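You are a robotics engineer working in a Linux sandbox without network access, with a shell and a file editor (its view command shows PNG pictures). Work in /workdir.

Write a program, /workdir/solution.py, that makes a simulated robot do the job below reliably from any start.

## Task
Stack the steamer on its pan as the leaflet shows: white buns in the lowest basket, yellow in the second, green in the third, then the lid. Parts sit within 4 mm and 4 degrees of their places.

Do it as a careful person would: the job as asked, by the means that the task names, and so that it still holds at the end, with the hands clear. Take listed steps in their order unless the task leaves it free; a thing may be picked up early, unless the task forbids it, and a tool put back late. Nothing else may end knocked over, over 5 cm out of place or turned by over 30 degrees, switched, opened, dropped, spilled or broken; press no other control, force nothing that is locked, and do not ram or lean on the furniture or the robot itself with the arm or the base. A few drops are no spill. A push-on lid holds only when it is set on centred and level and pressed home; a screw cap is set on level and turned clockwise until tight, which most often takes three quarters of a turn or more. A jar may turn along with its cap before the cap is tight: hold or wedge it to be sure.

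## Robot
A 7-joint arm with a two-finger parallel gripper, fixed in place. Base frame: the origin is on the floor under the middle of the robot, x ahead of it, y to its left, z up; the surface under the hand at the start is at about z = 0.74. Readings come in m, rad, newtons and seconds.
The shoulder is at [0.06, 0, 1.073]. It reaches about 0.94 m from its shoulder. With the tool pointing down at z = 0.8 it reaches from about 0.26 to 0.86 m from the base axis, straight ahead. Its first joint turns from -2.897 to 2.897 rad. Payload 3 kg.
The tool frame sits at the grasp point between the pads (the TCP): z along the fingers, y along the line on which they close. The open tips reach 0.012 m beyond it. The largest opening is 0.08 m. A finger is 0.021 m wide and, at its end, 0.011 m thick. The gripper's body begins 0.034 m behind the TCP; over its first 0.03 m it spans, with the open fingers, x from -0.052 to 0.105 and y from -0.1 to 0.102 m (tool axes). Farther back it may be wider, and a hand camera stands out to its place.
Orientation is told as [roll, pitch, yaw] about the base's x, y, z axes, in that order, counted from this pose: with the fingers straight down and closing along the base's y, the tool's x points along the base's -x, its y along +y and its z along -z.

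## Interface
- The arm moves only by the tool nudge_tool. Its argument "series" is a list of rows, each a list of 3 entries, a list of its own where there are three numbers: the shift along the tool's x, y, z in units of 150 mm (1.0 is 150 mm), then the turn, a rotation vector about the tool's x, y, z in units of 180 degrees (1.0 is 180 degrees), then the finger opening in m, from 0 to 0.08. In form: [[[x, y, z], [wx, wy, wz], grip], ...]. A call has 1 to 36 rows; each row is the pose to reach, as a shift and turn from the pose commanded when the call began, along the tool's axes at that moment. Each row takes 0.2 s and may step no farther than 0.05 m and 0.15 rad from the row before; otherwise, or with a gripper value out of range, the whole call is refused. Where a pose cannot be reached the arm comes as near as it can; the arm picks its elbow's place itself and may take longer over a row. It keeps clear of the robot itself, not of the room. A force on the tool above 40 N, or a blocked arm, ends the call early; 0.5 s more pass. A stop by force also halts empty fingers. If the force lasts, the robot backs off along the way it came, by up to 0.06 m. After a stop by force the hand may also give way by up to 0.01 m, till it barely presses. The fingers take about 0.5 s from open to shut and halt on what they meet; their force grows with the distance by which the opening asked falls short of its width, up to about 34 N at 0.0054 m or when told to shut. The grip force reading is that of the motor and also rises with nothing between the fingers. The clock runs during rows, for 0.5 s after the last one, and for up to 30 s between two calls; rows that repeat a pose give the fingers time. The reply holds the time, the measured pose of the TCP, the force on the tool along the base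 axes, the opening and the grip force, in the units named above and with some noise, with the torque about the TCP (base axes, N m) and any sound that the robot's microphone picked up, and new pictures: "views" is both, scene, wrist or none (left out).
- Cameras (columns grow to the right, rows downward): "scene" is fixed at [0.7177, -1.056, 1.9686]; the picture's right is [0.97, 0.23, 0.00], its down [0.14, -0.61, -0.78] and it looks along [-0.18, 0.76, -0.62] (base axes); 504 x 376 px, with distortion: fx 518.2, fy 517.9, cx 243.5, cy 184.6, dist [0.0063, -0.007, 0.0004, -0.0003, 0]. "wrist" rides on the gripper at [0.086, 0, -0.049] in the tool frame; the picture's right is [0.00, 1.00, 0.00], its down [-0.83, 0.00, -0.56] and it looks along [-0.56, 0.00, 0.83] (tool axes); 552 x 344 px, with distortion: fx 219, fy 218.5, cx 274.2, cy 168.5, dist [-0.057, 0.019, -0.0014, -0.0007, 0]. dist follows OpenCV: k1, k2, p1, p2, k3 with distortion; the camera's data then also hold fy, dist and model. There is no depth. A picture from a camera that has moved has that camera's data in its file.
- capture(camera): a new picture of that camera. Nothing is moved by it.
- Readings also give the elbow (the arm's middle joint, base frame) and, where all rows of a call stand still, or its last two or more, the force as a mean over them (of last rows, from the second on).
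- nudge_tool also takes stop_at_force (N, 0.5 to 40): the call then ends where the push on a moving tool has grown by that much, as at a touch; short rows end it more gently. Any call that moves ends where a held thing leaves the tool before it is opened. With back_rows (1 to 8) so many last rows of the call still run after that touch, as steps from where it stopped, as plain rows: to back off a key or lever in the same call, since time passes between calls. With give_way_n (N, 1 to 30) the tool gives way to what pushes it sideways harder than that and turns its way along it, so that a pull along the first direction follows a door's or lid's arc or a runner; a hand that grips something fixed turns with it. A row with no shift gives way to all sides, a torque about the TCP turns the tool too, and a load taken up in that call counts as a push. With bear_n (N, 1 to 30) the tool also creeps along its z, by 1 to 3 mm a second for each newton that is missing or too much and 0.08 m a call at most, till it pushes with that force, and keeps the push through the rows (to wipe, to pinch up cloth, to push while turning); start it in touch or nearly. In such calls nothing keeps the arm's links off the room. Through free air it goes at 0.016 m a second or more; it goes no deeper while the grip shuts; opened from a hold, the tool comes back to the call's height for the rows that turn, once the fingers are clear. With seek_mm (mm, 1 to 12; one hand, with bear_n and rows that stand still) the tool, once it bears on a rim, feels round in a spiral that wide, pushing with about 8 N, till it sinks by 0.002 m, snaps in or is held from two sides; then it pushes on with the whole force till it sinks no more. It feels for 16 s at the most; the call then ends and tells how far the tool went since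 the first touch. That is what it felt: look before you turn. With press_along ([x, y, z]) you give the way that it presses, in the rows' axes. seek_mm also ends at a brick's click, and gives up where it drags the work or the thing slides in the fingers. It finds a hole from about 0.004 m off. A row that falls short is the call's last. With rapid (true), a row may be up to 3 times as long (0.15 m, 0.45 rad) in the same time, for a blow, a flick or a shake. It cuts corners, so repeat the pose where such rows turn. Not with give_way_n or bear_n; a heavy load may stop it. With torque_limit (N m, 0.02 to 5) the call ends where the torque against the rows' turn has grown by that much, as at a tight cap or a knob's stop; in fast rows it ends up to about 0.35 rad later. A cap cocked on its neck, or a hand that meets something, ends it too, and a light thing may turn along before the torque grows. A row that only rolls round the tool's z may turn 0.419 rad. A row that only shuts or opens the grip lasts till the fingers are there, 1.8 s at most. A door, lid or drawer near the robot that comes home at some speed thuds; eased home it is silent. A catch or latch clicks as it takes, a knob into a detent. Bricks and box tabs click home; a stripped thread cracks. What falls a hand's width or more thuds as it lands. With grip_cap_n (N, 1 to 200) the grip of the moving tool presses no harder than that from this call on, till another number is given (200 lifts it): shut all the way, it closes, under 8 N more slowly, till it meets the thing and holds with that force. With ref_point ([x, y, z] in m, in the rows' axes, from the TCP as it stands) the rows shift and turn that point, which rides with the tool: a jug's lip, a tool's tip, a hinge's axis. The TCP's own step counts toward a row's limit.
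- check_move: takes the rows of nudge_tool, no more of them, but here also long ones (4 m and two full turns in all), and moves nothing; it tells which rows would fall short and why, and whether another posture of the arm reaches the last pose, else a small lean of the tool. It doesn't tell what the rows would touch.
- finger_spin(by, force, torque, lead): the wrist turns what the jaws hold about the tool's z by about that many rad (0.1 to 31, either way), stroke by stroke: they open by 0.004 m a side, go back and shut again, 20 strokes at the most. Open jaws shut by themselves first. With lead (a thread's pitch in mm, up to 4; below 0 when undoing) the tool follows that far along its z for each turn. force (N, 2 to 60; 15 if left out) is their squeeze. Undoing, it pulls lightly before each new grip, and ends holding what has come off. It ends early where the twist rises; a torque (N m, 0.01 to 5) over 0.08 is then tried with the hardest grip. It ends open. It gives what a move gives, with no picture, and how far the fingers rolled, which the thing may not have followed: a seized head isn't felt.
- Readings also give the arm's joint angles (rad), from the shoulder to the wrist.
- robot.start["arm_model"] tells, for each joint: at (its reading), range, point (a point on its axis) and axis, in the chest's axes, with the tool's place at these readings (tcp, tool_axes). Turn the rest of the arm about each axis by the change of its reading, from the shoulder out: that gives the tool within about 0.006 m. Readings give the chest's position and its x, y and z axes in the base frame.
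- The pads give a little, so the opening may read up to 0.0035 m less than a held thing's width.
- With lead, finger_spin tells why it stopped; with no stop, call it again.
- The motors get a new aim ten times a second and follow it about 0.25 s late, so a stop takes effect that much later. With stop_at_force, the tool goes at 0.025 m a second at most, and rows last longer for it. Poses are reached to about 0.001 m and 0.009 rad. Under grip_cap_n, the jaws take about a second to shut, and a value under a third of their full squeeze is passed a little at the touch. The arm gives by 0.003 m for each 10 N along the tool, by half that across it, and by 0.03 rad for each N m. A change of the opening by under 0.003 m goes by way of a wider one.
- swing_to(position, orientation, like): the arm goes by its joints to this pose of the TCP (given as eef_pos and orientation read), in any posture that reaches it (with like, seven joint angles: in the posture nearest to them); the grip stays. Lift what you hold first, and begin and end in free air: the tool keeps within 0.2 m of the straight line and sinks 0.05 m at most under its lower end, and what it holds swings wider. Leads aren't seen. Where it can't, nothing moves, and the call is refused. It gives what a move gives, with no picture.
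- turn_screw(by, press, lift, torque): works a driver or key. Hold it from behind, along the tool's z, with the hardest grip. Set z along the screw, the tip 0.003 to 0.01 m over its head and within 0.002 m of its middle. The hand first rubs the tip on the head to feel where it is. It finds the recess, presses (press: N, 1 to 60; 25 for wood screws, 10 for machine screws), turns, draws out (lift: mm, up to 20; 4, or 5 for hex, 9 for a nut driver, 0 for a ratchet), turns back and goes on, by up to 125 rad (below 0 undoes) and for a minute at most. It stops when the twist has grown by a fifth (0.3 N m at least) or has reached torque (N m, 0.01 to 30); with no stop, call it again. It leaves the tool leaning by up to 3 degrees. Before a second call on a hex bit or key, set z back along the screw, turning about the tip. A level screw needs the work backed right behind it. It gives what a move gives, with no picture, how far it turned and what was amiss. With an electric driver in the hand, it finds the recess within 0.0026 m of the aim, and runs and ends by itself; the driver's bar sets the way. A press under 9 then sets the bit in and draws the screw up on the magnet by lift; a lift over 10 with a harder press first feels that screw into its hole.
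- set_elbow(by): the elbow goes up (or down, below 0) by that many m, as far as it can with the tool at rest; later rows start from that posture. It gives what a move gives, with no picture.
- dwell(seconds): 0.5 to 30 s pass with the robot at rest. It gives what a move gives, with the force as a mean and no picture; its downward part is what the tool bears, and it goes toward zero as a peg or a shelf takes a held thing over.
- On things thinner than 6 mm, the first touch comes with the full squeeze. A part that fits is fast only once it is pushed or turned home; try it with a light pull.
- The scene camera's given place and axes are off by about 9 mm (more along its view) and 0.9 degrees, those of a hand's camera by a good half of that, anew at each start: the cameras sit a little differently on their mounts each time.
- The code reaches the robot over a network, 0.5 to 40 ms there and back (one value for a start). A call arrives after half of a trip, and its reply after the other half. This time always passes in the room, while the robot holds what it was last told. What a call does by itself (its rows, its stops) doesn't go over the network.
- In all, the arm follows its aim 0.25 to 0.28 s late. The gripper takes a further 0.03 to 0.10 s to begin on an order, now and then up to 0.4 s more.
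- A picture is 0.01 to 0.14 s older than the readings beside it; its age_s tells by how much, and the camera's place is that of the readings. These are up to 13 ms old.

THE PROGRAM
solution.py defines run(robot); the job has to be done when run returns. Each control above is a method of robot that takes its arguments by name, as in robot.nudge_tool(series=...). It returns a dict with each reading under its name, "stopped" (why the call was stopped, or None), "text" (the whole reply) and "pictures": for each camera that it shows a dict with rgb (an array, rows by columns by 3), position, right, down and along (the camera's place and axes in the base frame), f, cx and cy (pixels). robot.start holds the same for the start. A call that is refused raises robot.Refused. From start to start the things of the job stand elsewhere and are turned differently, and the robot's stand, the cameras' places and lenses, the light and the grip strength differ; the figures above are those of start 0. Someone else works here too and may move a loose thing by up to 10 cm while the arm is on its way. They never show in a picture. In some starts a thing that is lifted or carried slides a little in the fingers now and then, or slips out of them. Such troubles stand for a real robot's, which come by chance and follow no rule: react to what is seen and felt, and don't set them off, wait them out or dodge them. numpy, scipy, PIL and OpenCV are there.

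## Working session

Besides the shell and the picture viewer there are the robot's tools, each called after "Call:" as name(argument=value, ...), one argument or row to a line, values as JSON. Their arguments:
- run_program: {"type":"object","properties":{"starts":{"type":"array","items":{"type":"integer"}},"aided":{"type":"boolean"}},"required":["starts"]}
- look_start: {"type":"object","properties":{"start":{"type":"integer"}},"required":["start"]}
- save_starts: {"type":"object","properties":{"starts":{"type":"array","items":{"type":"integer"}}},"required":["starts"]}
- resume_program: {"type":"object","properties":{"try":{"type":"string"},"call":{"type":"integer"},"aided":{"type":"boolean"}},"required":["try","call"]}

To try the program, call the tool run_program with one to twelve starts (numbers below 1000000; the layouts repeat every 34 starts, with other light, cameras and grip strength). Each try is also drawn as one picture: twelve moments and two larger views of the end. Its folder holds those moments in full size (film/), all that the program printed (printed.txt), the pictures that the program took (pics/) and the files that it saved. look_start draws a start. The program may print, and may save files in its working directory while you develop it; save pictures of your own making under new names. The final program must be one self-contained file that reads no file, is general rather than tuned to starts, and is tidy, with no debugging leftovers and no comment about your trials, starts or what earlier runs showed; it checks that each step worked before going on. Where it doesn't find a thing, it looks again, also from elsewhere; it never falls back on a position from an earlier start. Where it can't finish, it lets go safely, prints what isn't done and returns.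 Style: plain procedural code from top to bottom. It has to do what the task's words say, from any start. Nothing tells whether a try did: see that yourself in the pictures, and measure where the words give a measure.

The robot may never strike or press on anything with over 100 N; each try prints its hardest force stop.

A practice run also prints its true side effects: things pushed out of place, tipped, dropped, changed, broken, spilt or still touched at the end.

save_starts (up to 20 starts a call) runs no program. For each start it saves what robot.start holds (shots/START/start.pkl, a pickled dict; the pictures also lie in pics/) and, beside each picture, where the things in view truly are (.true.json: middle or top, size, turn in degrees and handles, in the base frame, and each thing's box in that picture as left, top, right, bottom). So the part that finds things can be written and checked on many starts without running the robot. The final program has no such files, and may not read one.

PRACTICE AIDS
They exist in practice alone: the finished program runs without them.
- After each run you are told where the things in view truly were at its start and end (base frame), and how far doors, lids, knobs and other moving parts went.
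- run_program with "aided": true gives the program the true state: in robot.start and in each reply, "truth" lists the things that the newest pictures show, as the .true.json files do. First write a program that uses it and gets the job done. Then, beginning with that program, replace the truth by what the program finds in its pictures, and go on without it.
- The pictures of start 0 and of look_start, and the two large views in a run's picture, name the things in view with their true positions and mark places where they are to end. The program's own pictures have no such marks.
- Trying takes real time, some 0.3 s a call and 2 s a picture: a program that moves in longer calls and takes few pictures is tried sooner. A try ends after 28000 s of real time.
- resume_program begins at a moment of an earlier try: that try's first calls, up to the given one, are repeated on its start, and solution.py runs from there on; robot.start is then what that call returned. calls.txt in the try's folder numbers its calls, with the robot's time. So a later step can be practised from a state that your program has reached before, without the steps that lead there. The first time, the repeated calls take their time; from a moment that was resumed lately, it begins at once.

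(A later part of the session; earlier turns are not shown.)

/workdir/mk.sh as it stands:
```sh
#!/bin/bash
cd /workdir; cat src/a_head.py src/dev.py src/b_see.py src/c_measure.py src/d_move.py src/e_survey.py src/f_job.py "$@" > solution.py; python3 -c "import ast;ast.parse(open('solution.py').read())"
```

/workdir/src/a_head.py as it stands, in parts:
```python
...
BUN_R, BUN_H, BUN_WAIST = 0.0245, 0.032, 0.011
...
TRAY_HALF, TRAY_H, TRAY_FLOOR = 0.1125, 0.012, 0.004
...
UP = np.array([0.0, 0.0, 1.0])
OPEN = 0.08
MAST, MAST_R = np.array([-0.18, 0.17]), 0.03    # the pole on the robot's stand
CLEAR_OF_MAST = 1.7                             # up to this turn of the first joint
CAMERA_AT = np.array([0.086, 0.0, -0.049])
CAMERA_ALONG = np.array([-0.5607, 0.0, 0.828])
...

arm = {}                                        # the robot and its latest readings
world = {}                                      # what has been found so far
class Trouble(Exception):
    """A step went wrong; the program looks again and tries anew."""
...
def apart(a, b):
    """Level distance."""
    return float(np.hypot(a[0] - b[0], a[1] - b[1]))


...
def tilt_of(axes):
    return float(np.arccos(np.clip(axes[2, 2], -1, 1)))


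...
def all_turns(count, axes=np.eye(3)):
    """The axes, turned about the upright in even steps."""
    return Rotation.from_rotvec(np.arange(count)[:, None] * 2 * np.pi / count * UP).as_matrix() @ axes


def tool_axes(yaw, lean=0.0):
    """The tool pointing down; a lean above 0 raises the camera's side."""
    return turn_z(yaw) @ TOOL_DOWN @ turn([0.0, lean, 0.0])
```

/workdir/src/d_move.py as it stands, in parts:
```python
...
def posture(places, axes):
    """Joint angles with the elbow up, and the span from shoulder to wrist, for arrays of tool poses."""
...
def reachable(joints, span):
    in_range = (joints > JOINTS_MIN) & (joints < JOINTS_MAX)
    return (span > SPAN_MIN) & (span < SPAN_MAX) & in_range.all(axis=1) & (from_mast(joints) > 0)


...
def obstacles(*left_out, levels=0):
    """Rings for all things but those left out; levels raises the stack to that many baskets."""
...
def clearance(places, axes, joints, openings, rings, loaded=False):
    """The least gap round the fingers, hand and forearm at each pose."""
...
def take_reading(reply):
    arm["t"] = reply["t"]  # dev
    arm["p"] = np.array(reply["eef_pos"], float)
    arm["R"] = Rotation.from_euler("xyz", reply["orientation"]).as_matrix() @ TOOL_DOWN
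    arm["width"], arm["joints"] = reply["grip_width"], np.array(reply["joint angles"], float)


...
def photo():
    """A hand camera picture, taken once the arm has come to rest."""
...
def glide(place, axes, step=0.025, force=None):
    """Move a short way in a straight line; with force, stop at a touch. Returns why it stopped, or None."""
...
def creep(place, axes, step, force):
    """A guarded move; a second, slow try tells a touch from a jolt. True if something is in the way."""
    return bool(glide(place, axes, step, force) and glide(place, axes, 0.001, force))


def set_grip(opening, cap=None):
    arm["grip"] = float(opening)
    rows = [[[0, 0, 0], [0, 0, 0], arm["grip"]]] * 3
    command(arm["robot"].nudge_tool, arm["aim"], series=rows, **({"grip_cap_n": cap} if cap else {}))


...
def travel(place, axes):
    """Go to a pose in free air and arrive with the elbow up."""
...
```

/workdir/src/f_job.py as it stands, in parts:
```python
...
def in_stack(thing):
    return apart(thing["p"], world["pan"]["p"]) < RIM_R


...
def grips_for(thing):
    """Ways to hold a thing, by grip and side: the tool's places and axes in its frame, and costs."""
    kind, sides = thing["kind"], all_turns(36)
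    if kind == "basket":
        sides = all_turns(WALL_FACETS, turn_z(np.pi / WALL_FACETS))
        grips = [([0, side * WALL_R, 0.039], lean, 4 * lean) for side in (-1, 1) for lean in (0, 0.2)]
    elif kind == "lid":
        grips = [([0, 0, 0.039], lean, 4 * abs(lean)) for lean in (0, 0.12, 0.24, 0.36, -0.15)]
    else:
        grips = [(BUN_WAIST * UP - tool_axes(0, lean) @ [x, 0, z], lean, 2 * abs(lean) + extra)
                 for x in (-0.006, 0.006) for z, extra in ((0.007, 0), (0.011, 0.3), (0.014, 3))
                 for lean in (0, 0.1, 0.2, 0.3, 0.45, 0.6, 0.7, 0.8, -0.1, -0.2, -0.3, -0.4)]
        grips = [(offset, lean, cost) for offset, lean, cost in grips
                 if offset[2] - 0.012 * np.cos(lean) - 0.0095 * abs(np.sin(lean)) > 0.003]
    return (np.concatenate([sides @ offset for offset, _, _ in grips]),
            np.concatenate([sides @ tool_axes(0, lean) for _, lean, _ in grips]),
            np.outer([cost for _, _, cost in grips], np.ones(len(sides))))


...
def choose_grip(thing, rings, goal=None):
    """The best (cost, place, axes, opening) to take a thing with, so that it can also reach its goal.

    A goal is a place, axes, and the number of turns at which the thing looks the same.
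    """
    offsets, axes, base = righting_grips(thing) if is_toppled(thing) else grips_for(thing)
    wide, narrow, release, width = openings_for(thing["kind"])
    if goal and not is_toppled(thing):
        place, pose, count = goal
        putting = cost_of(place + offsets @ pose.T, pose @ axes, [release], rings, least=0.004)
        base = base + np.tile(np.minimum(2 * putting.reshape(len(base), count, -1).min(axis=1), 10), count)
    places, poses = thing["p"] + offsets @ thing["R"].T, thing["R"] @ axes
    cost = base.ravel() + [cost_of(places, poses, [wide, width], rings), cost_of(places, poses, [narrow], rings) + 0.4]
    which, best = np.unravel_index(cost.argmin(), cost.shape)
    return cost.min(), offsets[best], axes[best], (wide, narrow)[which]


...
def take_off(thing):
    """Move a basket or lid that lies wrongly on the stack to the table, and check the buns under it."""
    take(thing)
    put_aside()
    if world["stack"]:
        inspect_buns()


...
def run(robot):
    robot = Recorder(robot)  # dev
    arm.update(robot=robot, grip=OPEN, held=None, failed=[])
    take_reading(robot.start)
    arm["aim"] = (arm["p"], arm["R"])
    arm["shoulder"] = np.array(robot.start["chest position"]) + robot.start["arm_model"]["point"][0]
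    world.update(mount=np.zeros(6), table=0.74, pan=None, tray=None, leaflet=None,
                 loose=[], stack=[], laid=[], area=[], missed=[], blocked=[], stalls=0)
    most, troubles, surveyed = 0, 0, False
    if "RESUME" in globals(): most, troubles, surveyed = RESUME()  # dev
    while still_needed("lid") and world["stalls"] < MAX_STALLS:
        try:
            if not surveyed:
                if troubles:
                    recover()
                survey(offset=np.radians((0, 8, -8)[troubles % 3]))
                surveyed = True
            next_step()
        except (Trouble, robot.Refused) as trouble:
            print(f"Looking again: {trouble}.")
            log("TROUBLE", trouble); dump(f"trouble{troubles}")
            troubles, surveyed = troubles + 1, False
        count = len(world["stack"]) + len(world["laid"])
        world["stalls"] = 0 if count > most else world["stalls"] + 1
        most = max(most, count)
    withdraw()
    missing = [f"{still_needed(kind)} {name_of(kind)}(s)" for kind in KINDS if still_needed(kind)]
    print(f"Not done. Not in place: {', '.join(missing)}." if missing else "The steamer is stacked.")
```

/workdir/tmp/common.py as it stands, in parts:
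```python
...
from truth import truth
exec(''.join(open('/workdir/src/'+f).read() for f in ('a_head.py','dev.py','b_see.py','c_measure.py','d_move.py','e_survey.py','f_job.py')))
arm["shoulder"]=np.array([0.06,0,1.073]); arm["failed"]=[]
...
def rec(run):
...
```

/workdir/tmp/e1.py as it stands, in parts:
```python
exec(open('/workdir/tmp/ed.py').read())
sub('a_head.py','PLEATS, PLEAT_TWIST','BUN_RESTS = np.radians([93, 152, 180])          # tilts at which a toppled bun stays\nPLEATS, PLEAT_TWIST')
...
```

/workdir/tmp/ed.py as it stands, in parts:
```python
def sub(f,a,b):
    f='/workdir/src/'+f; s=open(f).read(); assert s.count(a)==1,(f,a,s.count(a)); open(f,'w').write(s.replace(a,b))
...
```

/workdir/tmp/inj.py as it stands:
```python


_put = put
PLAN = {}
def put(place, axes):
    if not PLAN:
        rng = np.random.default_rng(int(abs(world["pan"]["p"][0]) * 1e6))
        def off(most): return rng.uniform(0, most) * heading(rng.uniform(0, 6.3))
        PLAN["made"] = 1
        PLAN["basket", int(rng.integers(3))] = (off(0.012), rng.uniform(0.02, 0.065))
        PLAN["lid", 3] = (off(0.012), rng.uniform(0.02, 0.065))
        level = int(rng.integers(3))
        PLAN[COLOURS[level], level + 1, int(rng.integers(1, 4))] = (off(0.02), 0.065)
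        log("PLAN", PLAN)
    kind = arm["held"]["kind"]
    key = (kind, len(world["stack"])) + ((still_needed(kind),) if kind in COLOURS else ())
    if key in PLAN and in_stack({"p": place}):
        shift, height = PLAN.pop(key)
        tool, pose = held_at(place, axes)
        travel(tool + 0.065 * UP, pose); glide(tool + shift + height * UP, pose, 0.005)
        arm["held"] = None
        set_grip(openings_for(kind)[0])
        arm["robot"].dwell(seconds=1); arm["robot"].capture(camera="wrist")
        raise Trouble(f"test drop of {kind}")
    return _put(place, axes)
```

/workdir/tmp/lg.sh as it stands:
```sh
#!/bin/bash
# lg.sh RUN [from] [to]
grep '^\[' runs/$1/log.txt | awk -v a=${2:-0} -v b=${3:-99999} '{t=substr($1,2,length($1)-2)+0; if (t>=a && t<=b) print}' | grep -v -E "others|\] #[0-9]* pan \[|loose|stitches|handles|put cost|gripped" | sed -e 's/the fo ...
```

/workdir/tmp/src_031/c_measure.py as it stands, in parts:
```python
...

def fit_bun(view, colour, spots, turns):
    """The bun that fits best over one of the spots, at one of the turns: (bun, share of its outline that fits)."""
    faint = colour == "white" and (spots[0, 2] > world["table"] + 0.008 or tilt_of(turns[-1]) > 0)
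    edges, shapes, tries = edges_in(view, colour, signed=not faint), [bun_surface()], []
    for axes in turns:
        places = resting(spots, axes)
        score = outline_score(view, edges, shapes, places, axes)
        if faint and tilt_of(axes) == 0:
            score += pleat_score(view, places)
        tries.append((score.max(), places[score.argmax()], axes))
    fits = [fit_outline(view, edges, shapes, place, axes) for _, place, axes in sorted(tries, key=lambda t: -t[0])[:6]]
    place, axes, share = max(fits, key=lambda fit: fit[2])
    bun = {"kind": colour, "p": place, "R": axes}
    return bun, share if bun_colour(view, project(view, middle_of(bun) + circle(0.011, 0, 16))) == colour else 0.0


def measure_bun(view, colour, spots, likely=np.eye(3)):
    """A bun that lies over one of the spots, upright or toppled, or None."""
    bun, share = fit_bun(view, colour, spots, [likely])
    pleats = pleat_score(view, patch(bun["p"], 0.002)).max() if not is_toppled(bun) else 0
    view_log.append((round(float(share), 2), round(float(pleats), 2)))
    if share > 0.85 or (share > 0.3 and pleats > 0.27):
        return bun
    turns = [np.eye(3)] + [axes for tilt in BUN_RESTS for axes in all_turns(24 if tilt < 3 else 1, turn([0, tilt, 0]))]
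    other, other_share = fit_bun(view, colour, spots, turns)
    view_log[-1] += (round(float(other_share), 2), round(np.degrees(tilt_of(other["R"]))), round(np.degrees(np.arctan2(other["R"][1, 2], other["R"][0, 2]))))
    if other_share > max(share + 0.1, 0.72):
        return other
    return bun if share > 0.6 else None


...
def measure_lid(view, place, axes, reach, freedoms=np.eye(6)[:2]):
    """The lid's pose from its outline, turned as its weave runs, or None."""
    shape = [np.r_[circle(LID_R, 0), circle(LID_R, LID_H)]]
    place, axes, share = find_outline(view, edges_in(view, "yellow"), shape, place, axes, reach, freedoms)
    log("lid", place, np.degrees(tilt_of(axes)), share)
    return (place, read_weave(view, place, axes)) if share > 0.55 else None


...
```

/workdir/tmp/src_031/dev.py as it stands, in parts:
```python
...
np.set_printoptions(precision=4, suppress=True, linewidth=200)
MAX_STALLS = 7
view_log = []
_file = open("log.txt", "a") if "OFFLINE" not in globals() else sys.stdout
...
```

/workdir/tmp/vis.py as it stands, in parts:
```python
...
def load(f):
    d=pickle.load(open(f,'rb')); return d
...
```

View /workdir/tmp/a.png

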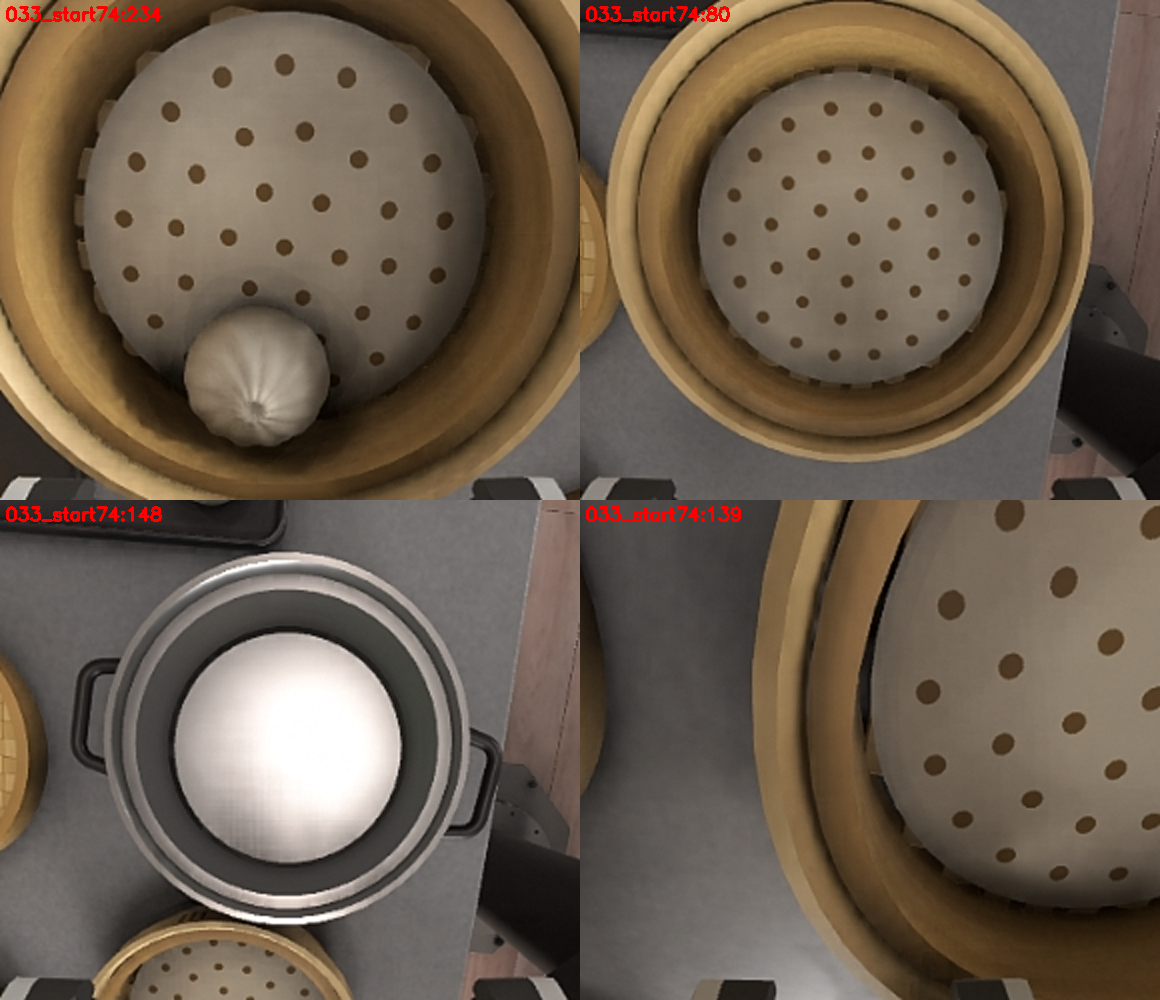

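```bash
cd /workdir; cat > tmp/t33.py <<'E'
exec(open('/workdir/tmp/common.py').read())
a,w=pickle.load(open('/workdir/runs/033_start74/trouble3.pkl','rb')); arm.update(a); world.update(w); arm['failed']=[]
bun=[t for t in world['loose'] if in_stack(t)][0]; top=world['stack'][-1]; print(apart(bun['p'],top['p']))
rings=obstacles(bun)
for op in ([.055],[.053],[.052]):
  for x in (.006,.008,.010):
    out=[]
    for z in (.007,.011,.014):
      for lean in (0,.1,.2,.3,-.1,-.2):
        best=-1
        for s in (-1,1):
            off=BUN_WAIST*UP-tool_axes(0,lean)@[s*x,0,z]; sides=all_turns(36); P=bun['p']+sides@off; A=sides@tool_axes(0,lean)
            j,sp=posture(P,A); g=clearance(P,A,j,op,rings); best=max(best,(g-~reachable(j,sp)).max())
        out.append(round(best*1000,1))
    print(op,x,np.reshape(out,(3,6)).tolist())
E
python3 tmp/t33.py; for a in "104 330 470" "104 850 960" "71 280 330" "73 140 260" "75 330 480" "75 880 1000"; do set -- $a; echo "== $a"; W=140 tmp/lg.sh 033_start$1 $2 $3 | grep -B4 -A1 -E "TROUBLE" | grep -v "^--"; done
```

```text
0.04309311205023394
[0.055] 0.006 [[-2.0, -1.2, -3.4, -4.1, -1.2, -3.4], [-2.0, -1.0, -4.0, -4.8, -1.0, -4.0], [-2.0, -0.8, -4.0, -4.3, -0.8, -4.4]]
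[0.055] 0.008 [[-0.6, 0.1, -2.5, -3.3, 0.1, -2.5], [-0.6, 0.4, -2.6, -3.6, 0.4, -2.6], [-0.6, 0.5, -3.0, -4.2, 0.5, -3.0]]
[0.055] 0.01 [[0.7, -0.7, -2.1, -2.7, 1.3, -2.1], [0.7, 1.6, -1.3, -2.3, 1.6, -1.3], [0.7, 1.8, -1.7, -2.9, 1.8, -1.7]]
[0.053] 0.006 [[-1.3, -0.5, -2.9, -3.9, -0.5, -2.9], [-1.3, -0.2, -3.3, -4.2, -0.2, -3.3], [-1.3, -0.0, -3.7, -3.8, -0.0, -3.7]]
[0.053] 0.008 [[0.1, 0.2, -2.5, -3.3, 0.8, -2.5], [0.1, 1.1, -1.9, -2.9, 1.1, -1.9], [0.1, 1.3, -2.3, -3.5, 1.3, -2.3]]
[0.053] 0.01 [[1.4, 0.0, -1.4, -2.7, 1.3, -1.4], [1.4, 2.4, -0.6, -1.5, 2.4, -0.6], [1.4, 2.6, -1.0, -2.2, 2.6, -1.0]]
[0.052] 0.006 [[-0.9, -0.1, -2.9, -3.9, -0.1, -2.9], [-0.9, 0.1, -2.9, -3.9, 0.1, -2.9], [-0.9, 0.4, -3.3, -4.2, 0.4, -3.3]]
[0.052] 0.008 [[0.5, 0.2, -2.4, -3.3, 1.2, -2.4], [0.5, 1.5, -1.5, -2.5, 1.5, -1.5], [0.5, 1.7, -2.0, -3.1, 1.7, -2.0]]
[0.052] 0.01 [[1.4, 0.4, -1.0, -2.4, 1.3, -1.0], [1.8, 2.8, -0.2, -1.2, 2.8, -0.2], [1.8, 3.0, -0.6, -1.8, 3.0, -0.6]]
== 104 330 470
[385] #245 inspect yellow [0.2598 0.3669 0.8565] 0.0006 [(1.0, 0.48), (1.0, 0.5), (0.0, 0.11, 0.0, 93, -105)]
[385] #245 grip yellow 4.9351 [-0.0079 0.0014 0.0206] -10.0 11.4592 0.066
[393] #249 seen yellow [0.6843 0.5366 0.7401] moved [-0.0002 0.0016 0. ] [(1.0, 0.36)]
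[400] #252 closed 0.046 [-0.0001 -0.0001 0.0004]
[412] #262 TROUBLE test drop of yellow
[420] #267 inspect yellow [0.2932 0.421 0.8565] 0.0006 [(0.97, 0.48), (0.93, 0.49), (1.0, 0.58)]
[445] #289 grip yellow 9.1843 [-0.004 0.007 0.0206] -60.0 11.4592 0.055
[462] #293 seen yellow [0.3148 0.3497 0.8565] moved [-0.0002 0.0005 0. ] [(0.72, 0.42)]
[467] #297 stopped stopped in row 9: as much as was asked; the commanded pos [0.3119 0.3557 0.884 ] [-0.3, -0.1, 1.6] 4
[468] #300 stopped stopped in row 3: as much as was asked; the commanded pos [0.3112 0.3565 0.8837] [-1.3, 0.0, 1.0] 4
[468] #300 TROUBLE the fingers met something on the way to the yellow bun
== 104 850 960
[875] #556 grip lid 2.0374 [0. 0. 0.039] -30.0 6.8755 0.05
[881] #561 lid [0.3011 0.6015 0.7401] 0.0 1.0
[881] #561 seen lid [0.3011 0.6015 0.7401] moved [ 0.0001 -0.0001 0. ] [(1.0, 0.52)]
[888] #564 closed 0.0001 [ 0. -0. -0.0003]
[890] #565 TROUBLE the fingers missed the lid
[898] #571 stray False
[939] #598 grip lid 2.0789 [0. 0. 0.039] -100.0 6.8755 0.05
[943] #601 lid [0.2448 0.5846 0.7401] 0.0 1.0
[943] #601 seen lid [0.2448 0.5846 0.7401] moved [-0.0001 -0.0002 0. ] [(1.0, 0.53)]
[950] #604 closed 0.0285 [-0.0003 -0.0007 0. ]
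[959] #612 TROUBLE test drop of lid
== 71 280 330
== 73 140 260
[181] #111 grip white 3.8451 [0.0035 0.0061 0.0213] -120.0 5.7296 0.066
[184] #114 seen white [0.7478 0.2793 0.7398] moved [0.0002 0.0001 0. ] [(0.96, 0.44)]
[187] #118 stopped stopped in row 6: as much as was asked; the commanded pos [0.7516 0.2858 0.783 ] [-0.1, 0.3, 0.8] 4
[189] #121 stopped stopped in row 4: as much as was asked; the commanded pos [0.7509 0.2859 0.7822] [0.7, 0.5, 0.6] 4
[189] #121 TROUBLE the fingers met something on the way to the white bun
[198] #127 inspect white [0.4722 0.2168 0.8122] 0.0006 [(0.81, 0.46)]
== 75 330 480
[330] #204 closed 0.046 [-0.0009 -0.0005 -0.0002]
[342] #215 TROUBLE test drop of white
[351] #220 inspect white [0.1689 0.4563 0.8121] 0.0067 [(0.93, 0.3), (0.78, 0.51)]
[422] #265 grip white 3.9704 [ 0.0045 -0.0054 0.0213] 130.0 5.7296 0.066
[429] #270 seen white [0.5904 0.2496 0.7397] moved [0.001 0.0017 0. ] [(1.0, 0.29)]
[436] #273 closed 0.0462 [-0.0004 0.0011 0.0009]
[441] #279 stopped stopped in row 6: the held thing left the tool; the commanded pose is now the measured one [0.5937 0.244 0.8312] [-0.1, -
[441] #279 TROUBLE the white bun slipped out
[449] #284 inspect white [0.2365 0.4686 0.8121] 0.0003 [(0.86, 0.45), (0.9, 0.41)]
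== 75 880 1000
[881] #567 lid [0.3611 0.5959 0.7397] 0.0 1.0
[881] #567 seen lid [0.3611 0.5959 0.7397] moved [0.0003 0.0001 0. ] [(1.0, 0.51)]
[888] #570 closed 0.0288 [-0.0003 0.0002 0.0001]
[898] #578 TROUBLE test drop of lid
[907] #583 lid [0.2114 0.4555 0.9384] 3.6151 0.9306
[907] #583 stray (array([0.0013, 0.012 , 0.0046]), np.float64(3.6150604882753075))
[907] #583 grip lid 0.583 [0. 0. 0.039] 80.0 0.0 0.05
[910] #586 lid [0.2099 0.4525 0.9369] 4.8328 0.5278
[910] #586 TROUBLE the lid is not where it was
[915] #591 lid [0.2115 0.4553 0.9384] 3.7741 0.9444
```

```bash
cd /workdir; python3 - <<'E'
exec(open('tmp/ed.py').read())
sub('f_job.py','''                 for x in (-0.006, 0.006) for z, extra in ((0.007, 0), (0.011, 0.3), (0.014, 3))
''','''                 for aside, z, extra in BUN_GRIPS for x in (-aside, aside)
''')
sub('a_head.py','''OPEN = 0.08
''','''OPEN = 0.08
BUN_GRIPS = (                                   # a bun's waist in the tool's x and z, and what that grip costs
    (0.006, 0.007, 0), (0.006, 0.011, 0.3), (0.006, 0.014, 3), (0.0105, 0.011, 3), (0.0135, 0.011, 6))
''')
sub('f_job.py','''        base = base + np.tile(np.minimum(2 * putting.reshape(len(base), count, -1).min(axis=1), 10), count)
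''','''        putting = putting.reshape(len(base), count, -1).min(axis=1)
        base = base + np.tile(np.where(np.isfinite(putting), np.minimum(2 * putting, 7), 11), count)
''')
sub('c_measure.py','if share > 0.55 else None','if share > 0.45 else None')
sub('f_job.py','''        world["stalls"] = 0 if count > most else world["stalls"] + 1
        most = max(most, count)
''','''        world["stalls"] += 1
        if count > most:
            most, world["stalls"], world["blocked"], arm["failed"] = count, 0, [], []
''')
sub('dev.py','MAX_STALLS = 7\n','')
sub('a_head.py','''arm = {}  ''','''MAX_STALLS = 14                                 # steps without headway before the program gives up

arm = {}  ''')
E
python3 tmp/t33.py >/dev/null; cat > tmp/exp4.py <<'E'


def load_state(run, n):
    f = open(f"/workdir/runs/{run}/record.pkl", "rb")
    while True:
        r = pickle.load(f)
        if r["n"] == n:
            arm.update(r["arm"]); world.update(r["world"]); return

def true_bun():
    T = arm["truth"]["things"] if isinstance(arm["truth"], dict) else arm["truth"]
    t = min((t for t in T if t["name"].endswith("bun")), key=lambda t: apart(t["centre"], arm["p"]))
    return np.r_[t["centre"][:2], world["table"]], t.get("tilt", 0)

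def topple(yaw):
    home = np.array([0.02, 0.6, world["table"]])
    for _ in range(4):
        glide(np.r_[arm["p"][:2], world["table"] + 0.12], arm["aim"][1]); travel(home + 0.12 * UP, tool_axes(yaw)); photo()
        p, tilt = true_bun()
        print("lies", p, tilt)
        if tilt > 80: return
        axes = tool_axes(yaw, 0.7); place = p + 0.011 * UP - axes @ [-0.006, 0, 0.007]
        arm["grip"] = 0.062
        glide(place + 0.06 * UP, axes); creep(place, axes, 0.005, 4)
        set_grip(0, cap=15)
        glide(home + 0.12 * UP, axes, 0.008)
        glide(home + 0.12 * UP, tool_axes(yaw, -0.3))
        glide(home + 0.11 * UP + [0.04, 0, 0], tool_axes(yaw, -1.35))
        set_grip(0.08)
        glide(home + 0.14 * UP, tool_axes(yaw, -1.35))
        glide(home + 0.14 * UP, tool_axes(yaw, 0))

def RESUME():
    load_state("026_start46", 105)
    world.update(gains=np.ones(3, np.float32), blocked=[]); arm["n"] = 0
    take_reading(arm["robot"].start)
    topple(np.radians(10))
    return len(world["stack"]) + len(world["laid"]), 1, False

_loose = loose
def loose(kind):
    things = _loose(kind)
    if kind == "white":
        if world["laid"] and len(world["laid"]) > LAID0[0]: world["stalls"] = 99; raise Trouble("test over")
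        return sorted(things, key=lambda t: (not in_stack(t), t["p"][0]))[:1]
    return things
LAID0 = [0]
E
python3 - <<'E'
exec(open('/workdir/tmp/common.py').read())
r=[r for r in rec('026_start46') if r['n']==105][0]; print(len(r['world']['laid']),len(r['world']['stack']),[(t['kind'],t['p'].round(2)) for t in r['world']['loose']])
E
./mk.sh tmp/exp4.py
```

```text
0 1 [('basket', array([-0.2 ,  0.46,  0.74])), ('lid', array([0.05, 0.39, 0.77])), ('lid', array([0.23, 0.61, 0.74])), ('green', array([0.49, 0.3 , 0.74])), ('green', array([0.53, 0.58, 0.74])), ('green', array([0.48, 0.67, 0.74])), ('yellow', array([0.38, 0.42, 0.74])), ('yellow', array([0.63, 0.33, 0.74])), ('yellow', array([0.42, 0.58, 0.74])), ('white', array([0.42, 0.51, 0.74])), ('white', array([0.36, 0.66, 0.74]))]
```

Call:
resume_program(
  try="026_start46",
  call=105,
  aided=true,
)

```text
start 46: the program ran to its end; ended at 391 s after 115 calls; force stops 0; side effects: none; picture: runs/037_start46/film.png
truly, at the start (base frame, m): steamer pan middle [0.233, 0.386, 0.775], turned 3.0 degrees; steamer basket middle [0.046, 0.39, 0.766], turned -2.0 degrees; white bun middle [0.407, 0.321, 0.756], turned 114.0 degrees; white bun middle [0.415, 0.512, 0.76], turned -102.0 degrees; white bun middle [0.356, 0.66, 0.756], turned 166.0 degrees; steamer basket middle [-0.204, 0.459, 0.766], turned -141.0 degrees; yellow bun middle [0.38, 0.419, 0.76], turned -164.0 degrees; yellow bun middle [0.632, 0.327, 0.756], turned 158.0 degrees; yellow bun middle [0.418, 0.583, 0.76], turned 74.0 degrees; steamer basket middle [0.024, 0.584, 0.766], turned 84.0 degrees; green bun middle [0.493, 0.299, 0.756], turned 37.0 degrees; green bun middle [0.53, 0.577, 0.76], turned -104.0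 degrees; green bun middle [0.478, 0.67, 0.756], turned 151.0 degrees; woven lid middle [0.227, 0.609, 0.763], turned -6.0 degrees
truly, at the end (base frame, m): steamer pan middle [0.233, 0.386, 0.775], turned 3.0 degrees; steamer basket middle [0.046, 0.39, 0.766], turned -2.0 degrees; white bun middle [0.231, 0.423, 0.828], turned -65.0 degrees; white bun middle [0.415, 0.512, 0.76], turned -102.0 degrees; white bun middle [0.356, 0.66, 0.756], turned 166.0 degrees; steamer basket middle [-0.204, 0.459, 0.766], turned -141.0 degrees; yellow bun middle [0.38, 0.419, 0.76], turned -164.0 degrees; yellow bun middle [0.632, 0.327, 0.756], turned 158.0 degrees; yellow bun middle [0.418, 0.583, 0.76], turned 74.0 degrees; steamer basket middle [0.233, 0.387, 0.828], turned 3.0 degrees; green bun middle [0.493, 0.299, 0.756], turned 37.0 degrees; green bun middle [0.53, 0.577, 0.76], turned -104.0 degrees; green bun middle [0.478, 0.67, 0.756], turned 151.0 degrees; woven lid middle [0.227, 0.609, 0.763], turned -6.0 degrees
lies [0.02   0.6    0.7398] 0
lies [-0.075   0.58    0.7398] 0
lies [-0.036   0.587   0.7398] 93
Looking again: test over.
Not done. Not in place: 2 basket(s), 1 lid(s), 3 green bun(s), 3 yellow bun(s), 2 white bun(s).
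```

```bash
cd /workdir; W=170 tmp/lg.sh 037_start46; python3 - <<'E'
exec(open('/workdir/tmp/common.py').read())
for r in rec('037_start46'):
    if r['name']=='capture' and 'grip' in r['by']:
        print(r['n'],[(t['centre'],t.get('tilt')) for t in things(r) if t['name'].endswith('bun') and apart(t['centre'],r['arm']['p'])<.06])
E
```

```text
[202] #10 SHORT [-0.0203 -0.0001 0.0054] t: 202.3
[204] #12 SHORT [ 0.0199 0.0001 -0.0249] t: 204.4
[227] #23 SHORT [-0.0207 -0.0001 0.0048] t: 227.0
[229] #25 SHORT [ 0.0194 -0.0001 -0.0252] t: 229.1
[267] #57 grip white 3.3256 [ 0.001 -0.0059 0.022 ] -80.0 0.0 0.066
[290] #61 seen white [-0.0523 0.5834 0.7642] moved [-0.0042 -0.0047 0.0244] [(0.26, 0.09, 0.72, 93, 15)]
[290] #61 grip white 1.3538 [-0.0046 0. 0.0162] 180.0 41.4338 0.066
[298] #67 seen white [-0.0515 0.5825 0.7642] moved [ 0.0008 -0.0008 0. ] [(0.78, 0.0, 0.78, 93, 15)]
[309] #70 closed 0.0475 [-0. 0.0001 0.0001]
[314] #74 aside 3.8094 [0.1046 0.6001 0.7454] 18.5249
[332] #80 touch [0.0001 0.0004 0.0009]
[338] #84 grip white 3.9763 [-0.006 0. 0.022] 180.0 0.0 0.066
[345] #87 seen white [0.1077 0.5994 0.7398] moved [ 0.0004 -0.0028 0. ] [(1.0, 0.45)]
[345] #87 grip white 3.9273 [-0.006 0. 0.022] 180.0 0.0 0.066
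[349] #90 seen white [0.1077 0.5993 0.7398] moved [-0. -0.0002 0. ] [(1.0, 0.43)]
[357] #93 closed 0.0467 [0.0005 0. 0.0001]
[374] #103 touch [0.0004 0.0004 0. ]
[382] #110 inspect white [0.2307 0.423 0.8122] 0.0003 [(0.83, 0.5), (0.44, 0.12, 0.56, 93, -75)]
[382] #110 TROUBLE test over
61 [([-0.036, 0.587, 0.764], 93)]
67 [([-0.036, 0.587, 0.764], 93)]
72 [([-0.036, 0.586, 0.764], 93)]
87 [([0.107, 0.599, 0.756], 0)]
90 [([0.107, 0.599, 0.756], 0)]
95 [([0.107, 0.599, 0.756], 0)]
```

```bash
cd /workdir; sed -i 's/if tilt > 80: return/if tilt > 140: return/; s/for _ in range(4):/for _ in range(6):/; s/        axes = tool_axes(yaw, 0.7); place = p + 0.011 \* UP/        axes = tool_axes(yaw, 0.7 if tilt < 50 else 0.0); place = p + (0.011 if tilt < 50 else 0.02) * UP/' tmp/exp4.py; ./mk.sh tmp/exp4.py
```

```text
(no output)
```

Call:
resume_program(
  try="026_start46",
  call=105,
  aided=true,
)

```text
start 46: the program ran to its end; ended at 689 s after 278 calls; force stops 0; side effects: none; picture: runs/038_start46/film.png
truly, at the start (base frame, m): steamer pan middle [0.233, 0.386, 0.775], turned 3.0 degrees; steamer basket middle [0.046, 0.39, 0.766], turned -2.0 degrees; white bun middle [0.407, 0.321, 0.756], turned 114.0 degrees; white bun middle [0.415, 0.512, 0.76], turned -102.0 degrees; white bun middle [0.356, 0.66, 0.756], turned 166.0 degrees; steamer basket middle [-0.204, 0.459, 0.766], turned -141.0 degrees; yellow bun middle [0.38, 0.419, 0.76], turned -164.0 degrees; yellow bun middle [0.632, 0.327, 0.756], turned 158.0 degrees; yellow bun middle [0.418, 0.583, 0.76], turned 74.0 degrees; steamer basket middle [0.024, 0.584, 0.766], turned 84.0 degrees; green bun middle [0.493, 0.299, 0.756], turned 37.0 degrees; green bun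 middle [0.53, 0.577, 0.76], turned -104.0 degrees; green bun middle [0.478, 0.67, 0.756], turned 151.0 degrees; woven lid middle [0.227, 0.609, 0.763], turned -6.0 degrees
truly, at the end (base frame, m): steamer pan middle [0.233, 0.386, 0.775], turned 3.0 degrees; steamer basket middle [0.048, 0.386, 0.766], turned -2.0 degrees; white bun middle [0.23, 0.422, 0.828], turned 81.0 degrees; white bun middle [0.415, 0.512, 0.76], turned -102.0 degrees; white bun middle [0.356, 0.66, 0.756], turned 166.0 degrees; steamer basket middle [-0.204, 0.459, 0.766], turned -141.0 degrees; yellow bun middle [0.38, 0.419, 0.76], turned -164.0 degrees; yellow bun middle [0.632, 0.327, 0.756], turned 158.0 degrees; yellow bun middle [0.418, 0.583, 0.76], turned 74.0 degrees; steamer basket middle [0.233, 0.387, 0.828], turned 3.0 degrees; green bun middle [0.493, 0.299, 0.756], turned 37.0 degrees; green bun middle [0.53, 0.577, 0.76], turned -104.0 degrees; green bun middle [0.478, 0.67, 0.756], turned 151.0 degrees; woven lid middle [0.227, 0.609, 0.763], turned -6.0 degrees
lies [0.02   0.6    0.7398] 0
lies [-0.105   0.574   0.7398] 0
lies [-0.073   0.584   0.7398] 0
lies [-0.091   0.576   0.7398] 0
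lies [-0.054   0.551   0.7398] 0
lies [-0.023   0.59    0.7398] 180
Looking again: the white bun is not where it was.
Looking again: the white bun is not where it was.
Looking again: test over.
Not done. Not in place: 2 basket(s), 1 lid(s), 3 green bun(s), 3 yellow bun(s), 2 white bun(s).
```

```bash
cd /workdir; d=$(ls runs | tail -1); W=170 tmp/lg.sh $d | grep -v SHORT; python3 - $d <<'E'
exec(open('/workdir/tmp/common.py').read())
print([(r['n'],[t.get('tilt') for t in things(r) if t['name'].endswith('bun') and apart(t['centre'],r['arm']['p'])<.06]) for r in rec(sys.argv[1]) if r['name']=='capture' and 'grip' in r['by']])
E
```

```text
[271] #49 stopped stopped in row 15: the held thing left the tool; the commanded pose is now the measured on [-0.0147 0.5921 0.8278] [1.0, -0.5, -0.1] None
[339] #98 grip white 3.2887 [ 0.001 -0.0059 0.022 ] -80.0 0.0 0.066
[358] #102 seen white [-0.0229 0.5909 0.7708] moved [ 0.0008 -0.0021 0.031 ] [(0.31, 0.07, 0.96, 180, 0)]
[358] #102 grip white 1.5479 [0.0019 0.0052 0.0066] -110.0 128.4338 0.066
[367] #109 seen white [-0.0223 0.5902 0.7708] moved [ 0.0007 -0.0007 0. ] [(1.0, 0.0)]
[375] #112 closed 0.0468 [-0.0001 -0. -0.0003]
[380] #116 aside 10.5961 [0.0328 0.576 0.7654] 99.7356
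[396] #122 touch [-0.0004 0.0005 0. ]
[402] #126 grip white 3.6184 [0.0059 0.001 0.022 ] 10.0 0.0 0.066
[409] #130 TROUBLE the white bun is not where it was
[442] #157 grip white 3.2969 [ 0.001 -0.0059 0.022 ] -80.0 0.0 0.066
[464] #161 seen white [-0.0133 0.6187 0.7703] moved [-0.0028 0.0025 0.0305] [(0.35, 0.14, 0.97, 152, -45)]
[464] #161 grip white 3.289 [-0.0058 0. 0.0072] 0.0 123.3521 0.066
[472] #165 seen white [-0.0129 0.6181 0.7703] moved [ 0.0003 -0.0006 0. ] [(1.0, 0.0)]
[481] #168 closed 0.0467 [-0.0003 0.0003 -0.0002]
[486] #172 aside 10.7444 [0.0329 0.576 0.7646] 94.954
[505] #177 touch [-0.0006 -0.0003 0.0008]
[511] #181 grip white 3.6257 [0.0059 0.001 0.022 ] 10.0 0.0 0.066
[520] #185 seen white [0.0345 0.5763 0.7642] moved [ 0.01 -0.0067 0.0244] [(0.47, 0.11, 0.83, 93, 150)]
[520] #185 grip white 1.3344 [-0.0046 0. 0.0162] 180.0 41.4338 0.066
[528] #191 TROUBLE the white bun is not where it was
[561] #217 grip white 3.3064 [ 0.001 -0.0059 0.022 ] -80.0 0.0 0.066
[584] #221 seen white [0.0333 0.5743 0.7642] moved [ 0.0248 -0.0202 0.0244] [(0.4, 0.14, 0.76, 93, 135)]
[584] #221 grip white 1.2185 [-0.0046 0. 0.0162] 180.0 41.4338 0.066
[594] #228 seen white [0.0338 0.5739 0.7642] moved [ 0.0005 -0.0005 0. ] [(0.71, 0.0, 0.71, 93, 135)]
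[604] #231 closed 0.0468 [ 0. 0.0002 -0.0002]
[609] #235 aside 3.33 [0.0264 0.5814 0.7437] 13.0399
[626] #241 touch [-0.0002 -0.0003 0.0005]
[633] #245 grip white 3.6495 [0.0059 0.001 0.022 ] 10.0 0.0 0.066
[642] #249 seen white [0.0209 0.5838 0.7398] moved [-0.0036 0.0008 0. ] [(0.94, 0.33)]
[642] #249 grip white 3.547 [0.0059 0.001 0.022 ] 10.0 0.0 0.066
[646] #252 seen white [0.0206 0.5838 0.7398] moved [-0.0004 0. 0. ] [(1.0, 0.35)]
[654] #255 closed 0.0458 [ 0.0001 -0.0002 -0.0005]
[671] #266 touch [-0.0002 0.0001 -0.0002]
[680] #273 inspect white [0.2302 0.4224 0.8122] 0.0005 [(0.85, 0.48), (0.33, 0.14, 0.56, 93, -60)]
[680] #273 TROUBLE test over
[(102, [180]), (109, [180]), (114, [180]), (130, [152]), (161, [152]), (165, [152]), (170, [151]), (185, [93]), (191, [93]), (221, [93]), (228, [93]), (233, [93]), (249, [0]), (252, [0]), (257, [0])]
```

```bash
cd /workdir; python3 - <<'E'
exec(open('tmp/ed.py').read())
sub('c_measure.py','''def fit_bun(''','''def on_paper(spots):
    return spots[0, 2] > world["table"] + 2 * TRAY_FLOOR


def fit_bun(''')
sub('c_measure.py','''(spots[0, 2] > world["table"] + 0.008 or tilt_of(turns[-1]) > 0)''','''(on_paper(spots) or tilt_of(turns[-1]) > 0)''')
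sub('c_measure.py','''max(share + 0.1, 0.72)''','''max(share + 0.1, 0.72 if on_paper(spots) else 0.58)''')
E
./mk.sh; python3 tmp/lint.py
```

```text
undefined RESUME in run
unused ['copy', 'run', 'time']
```

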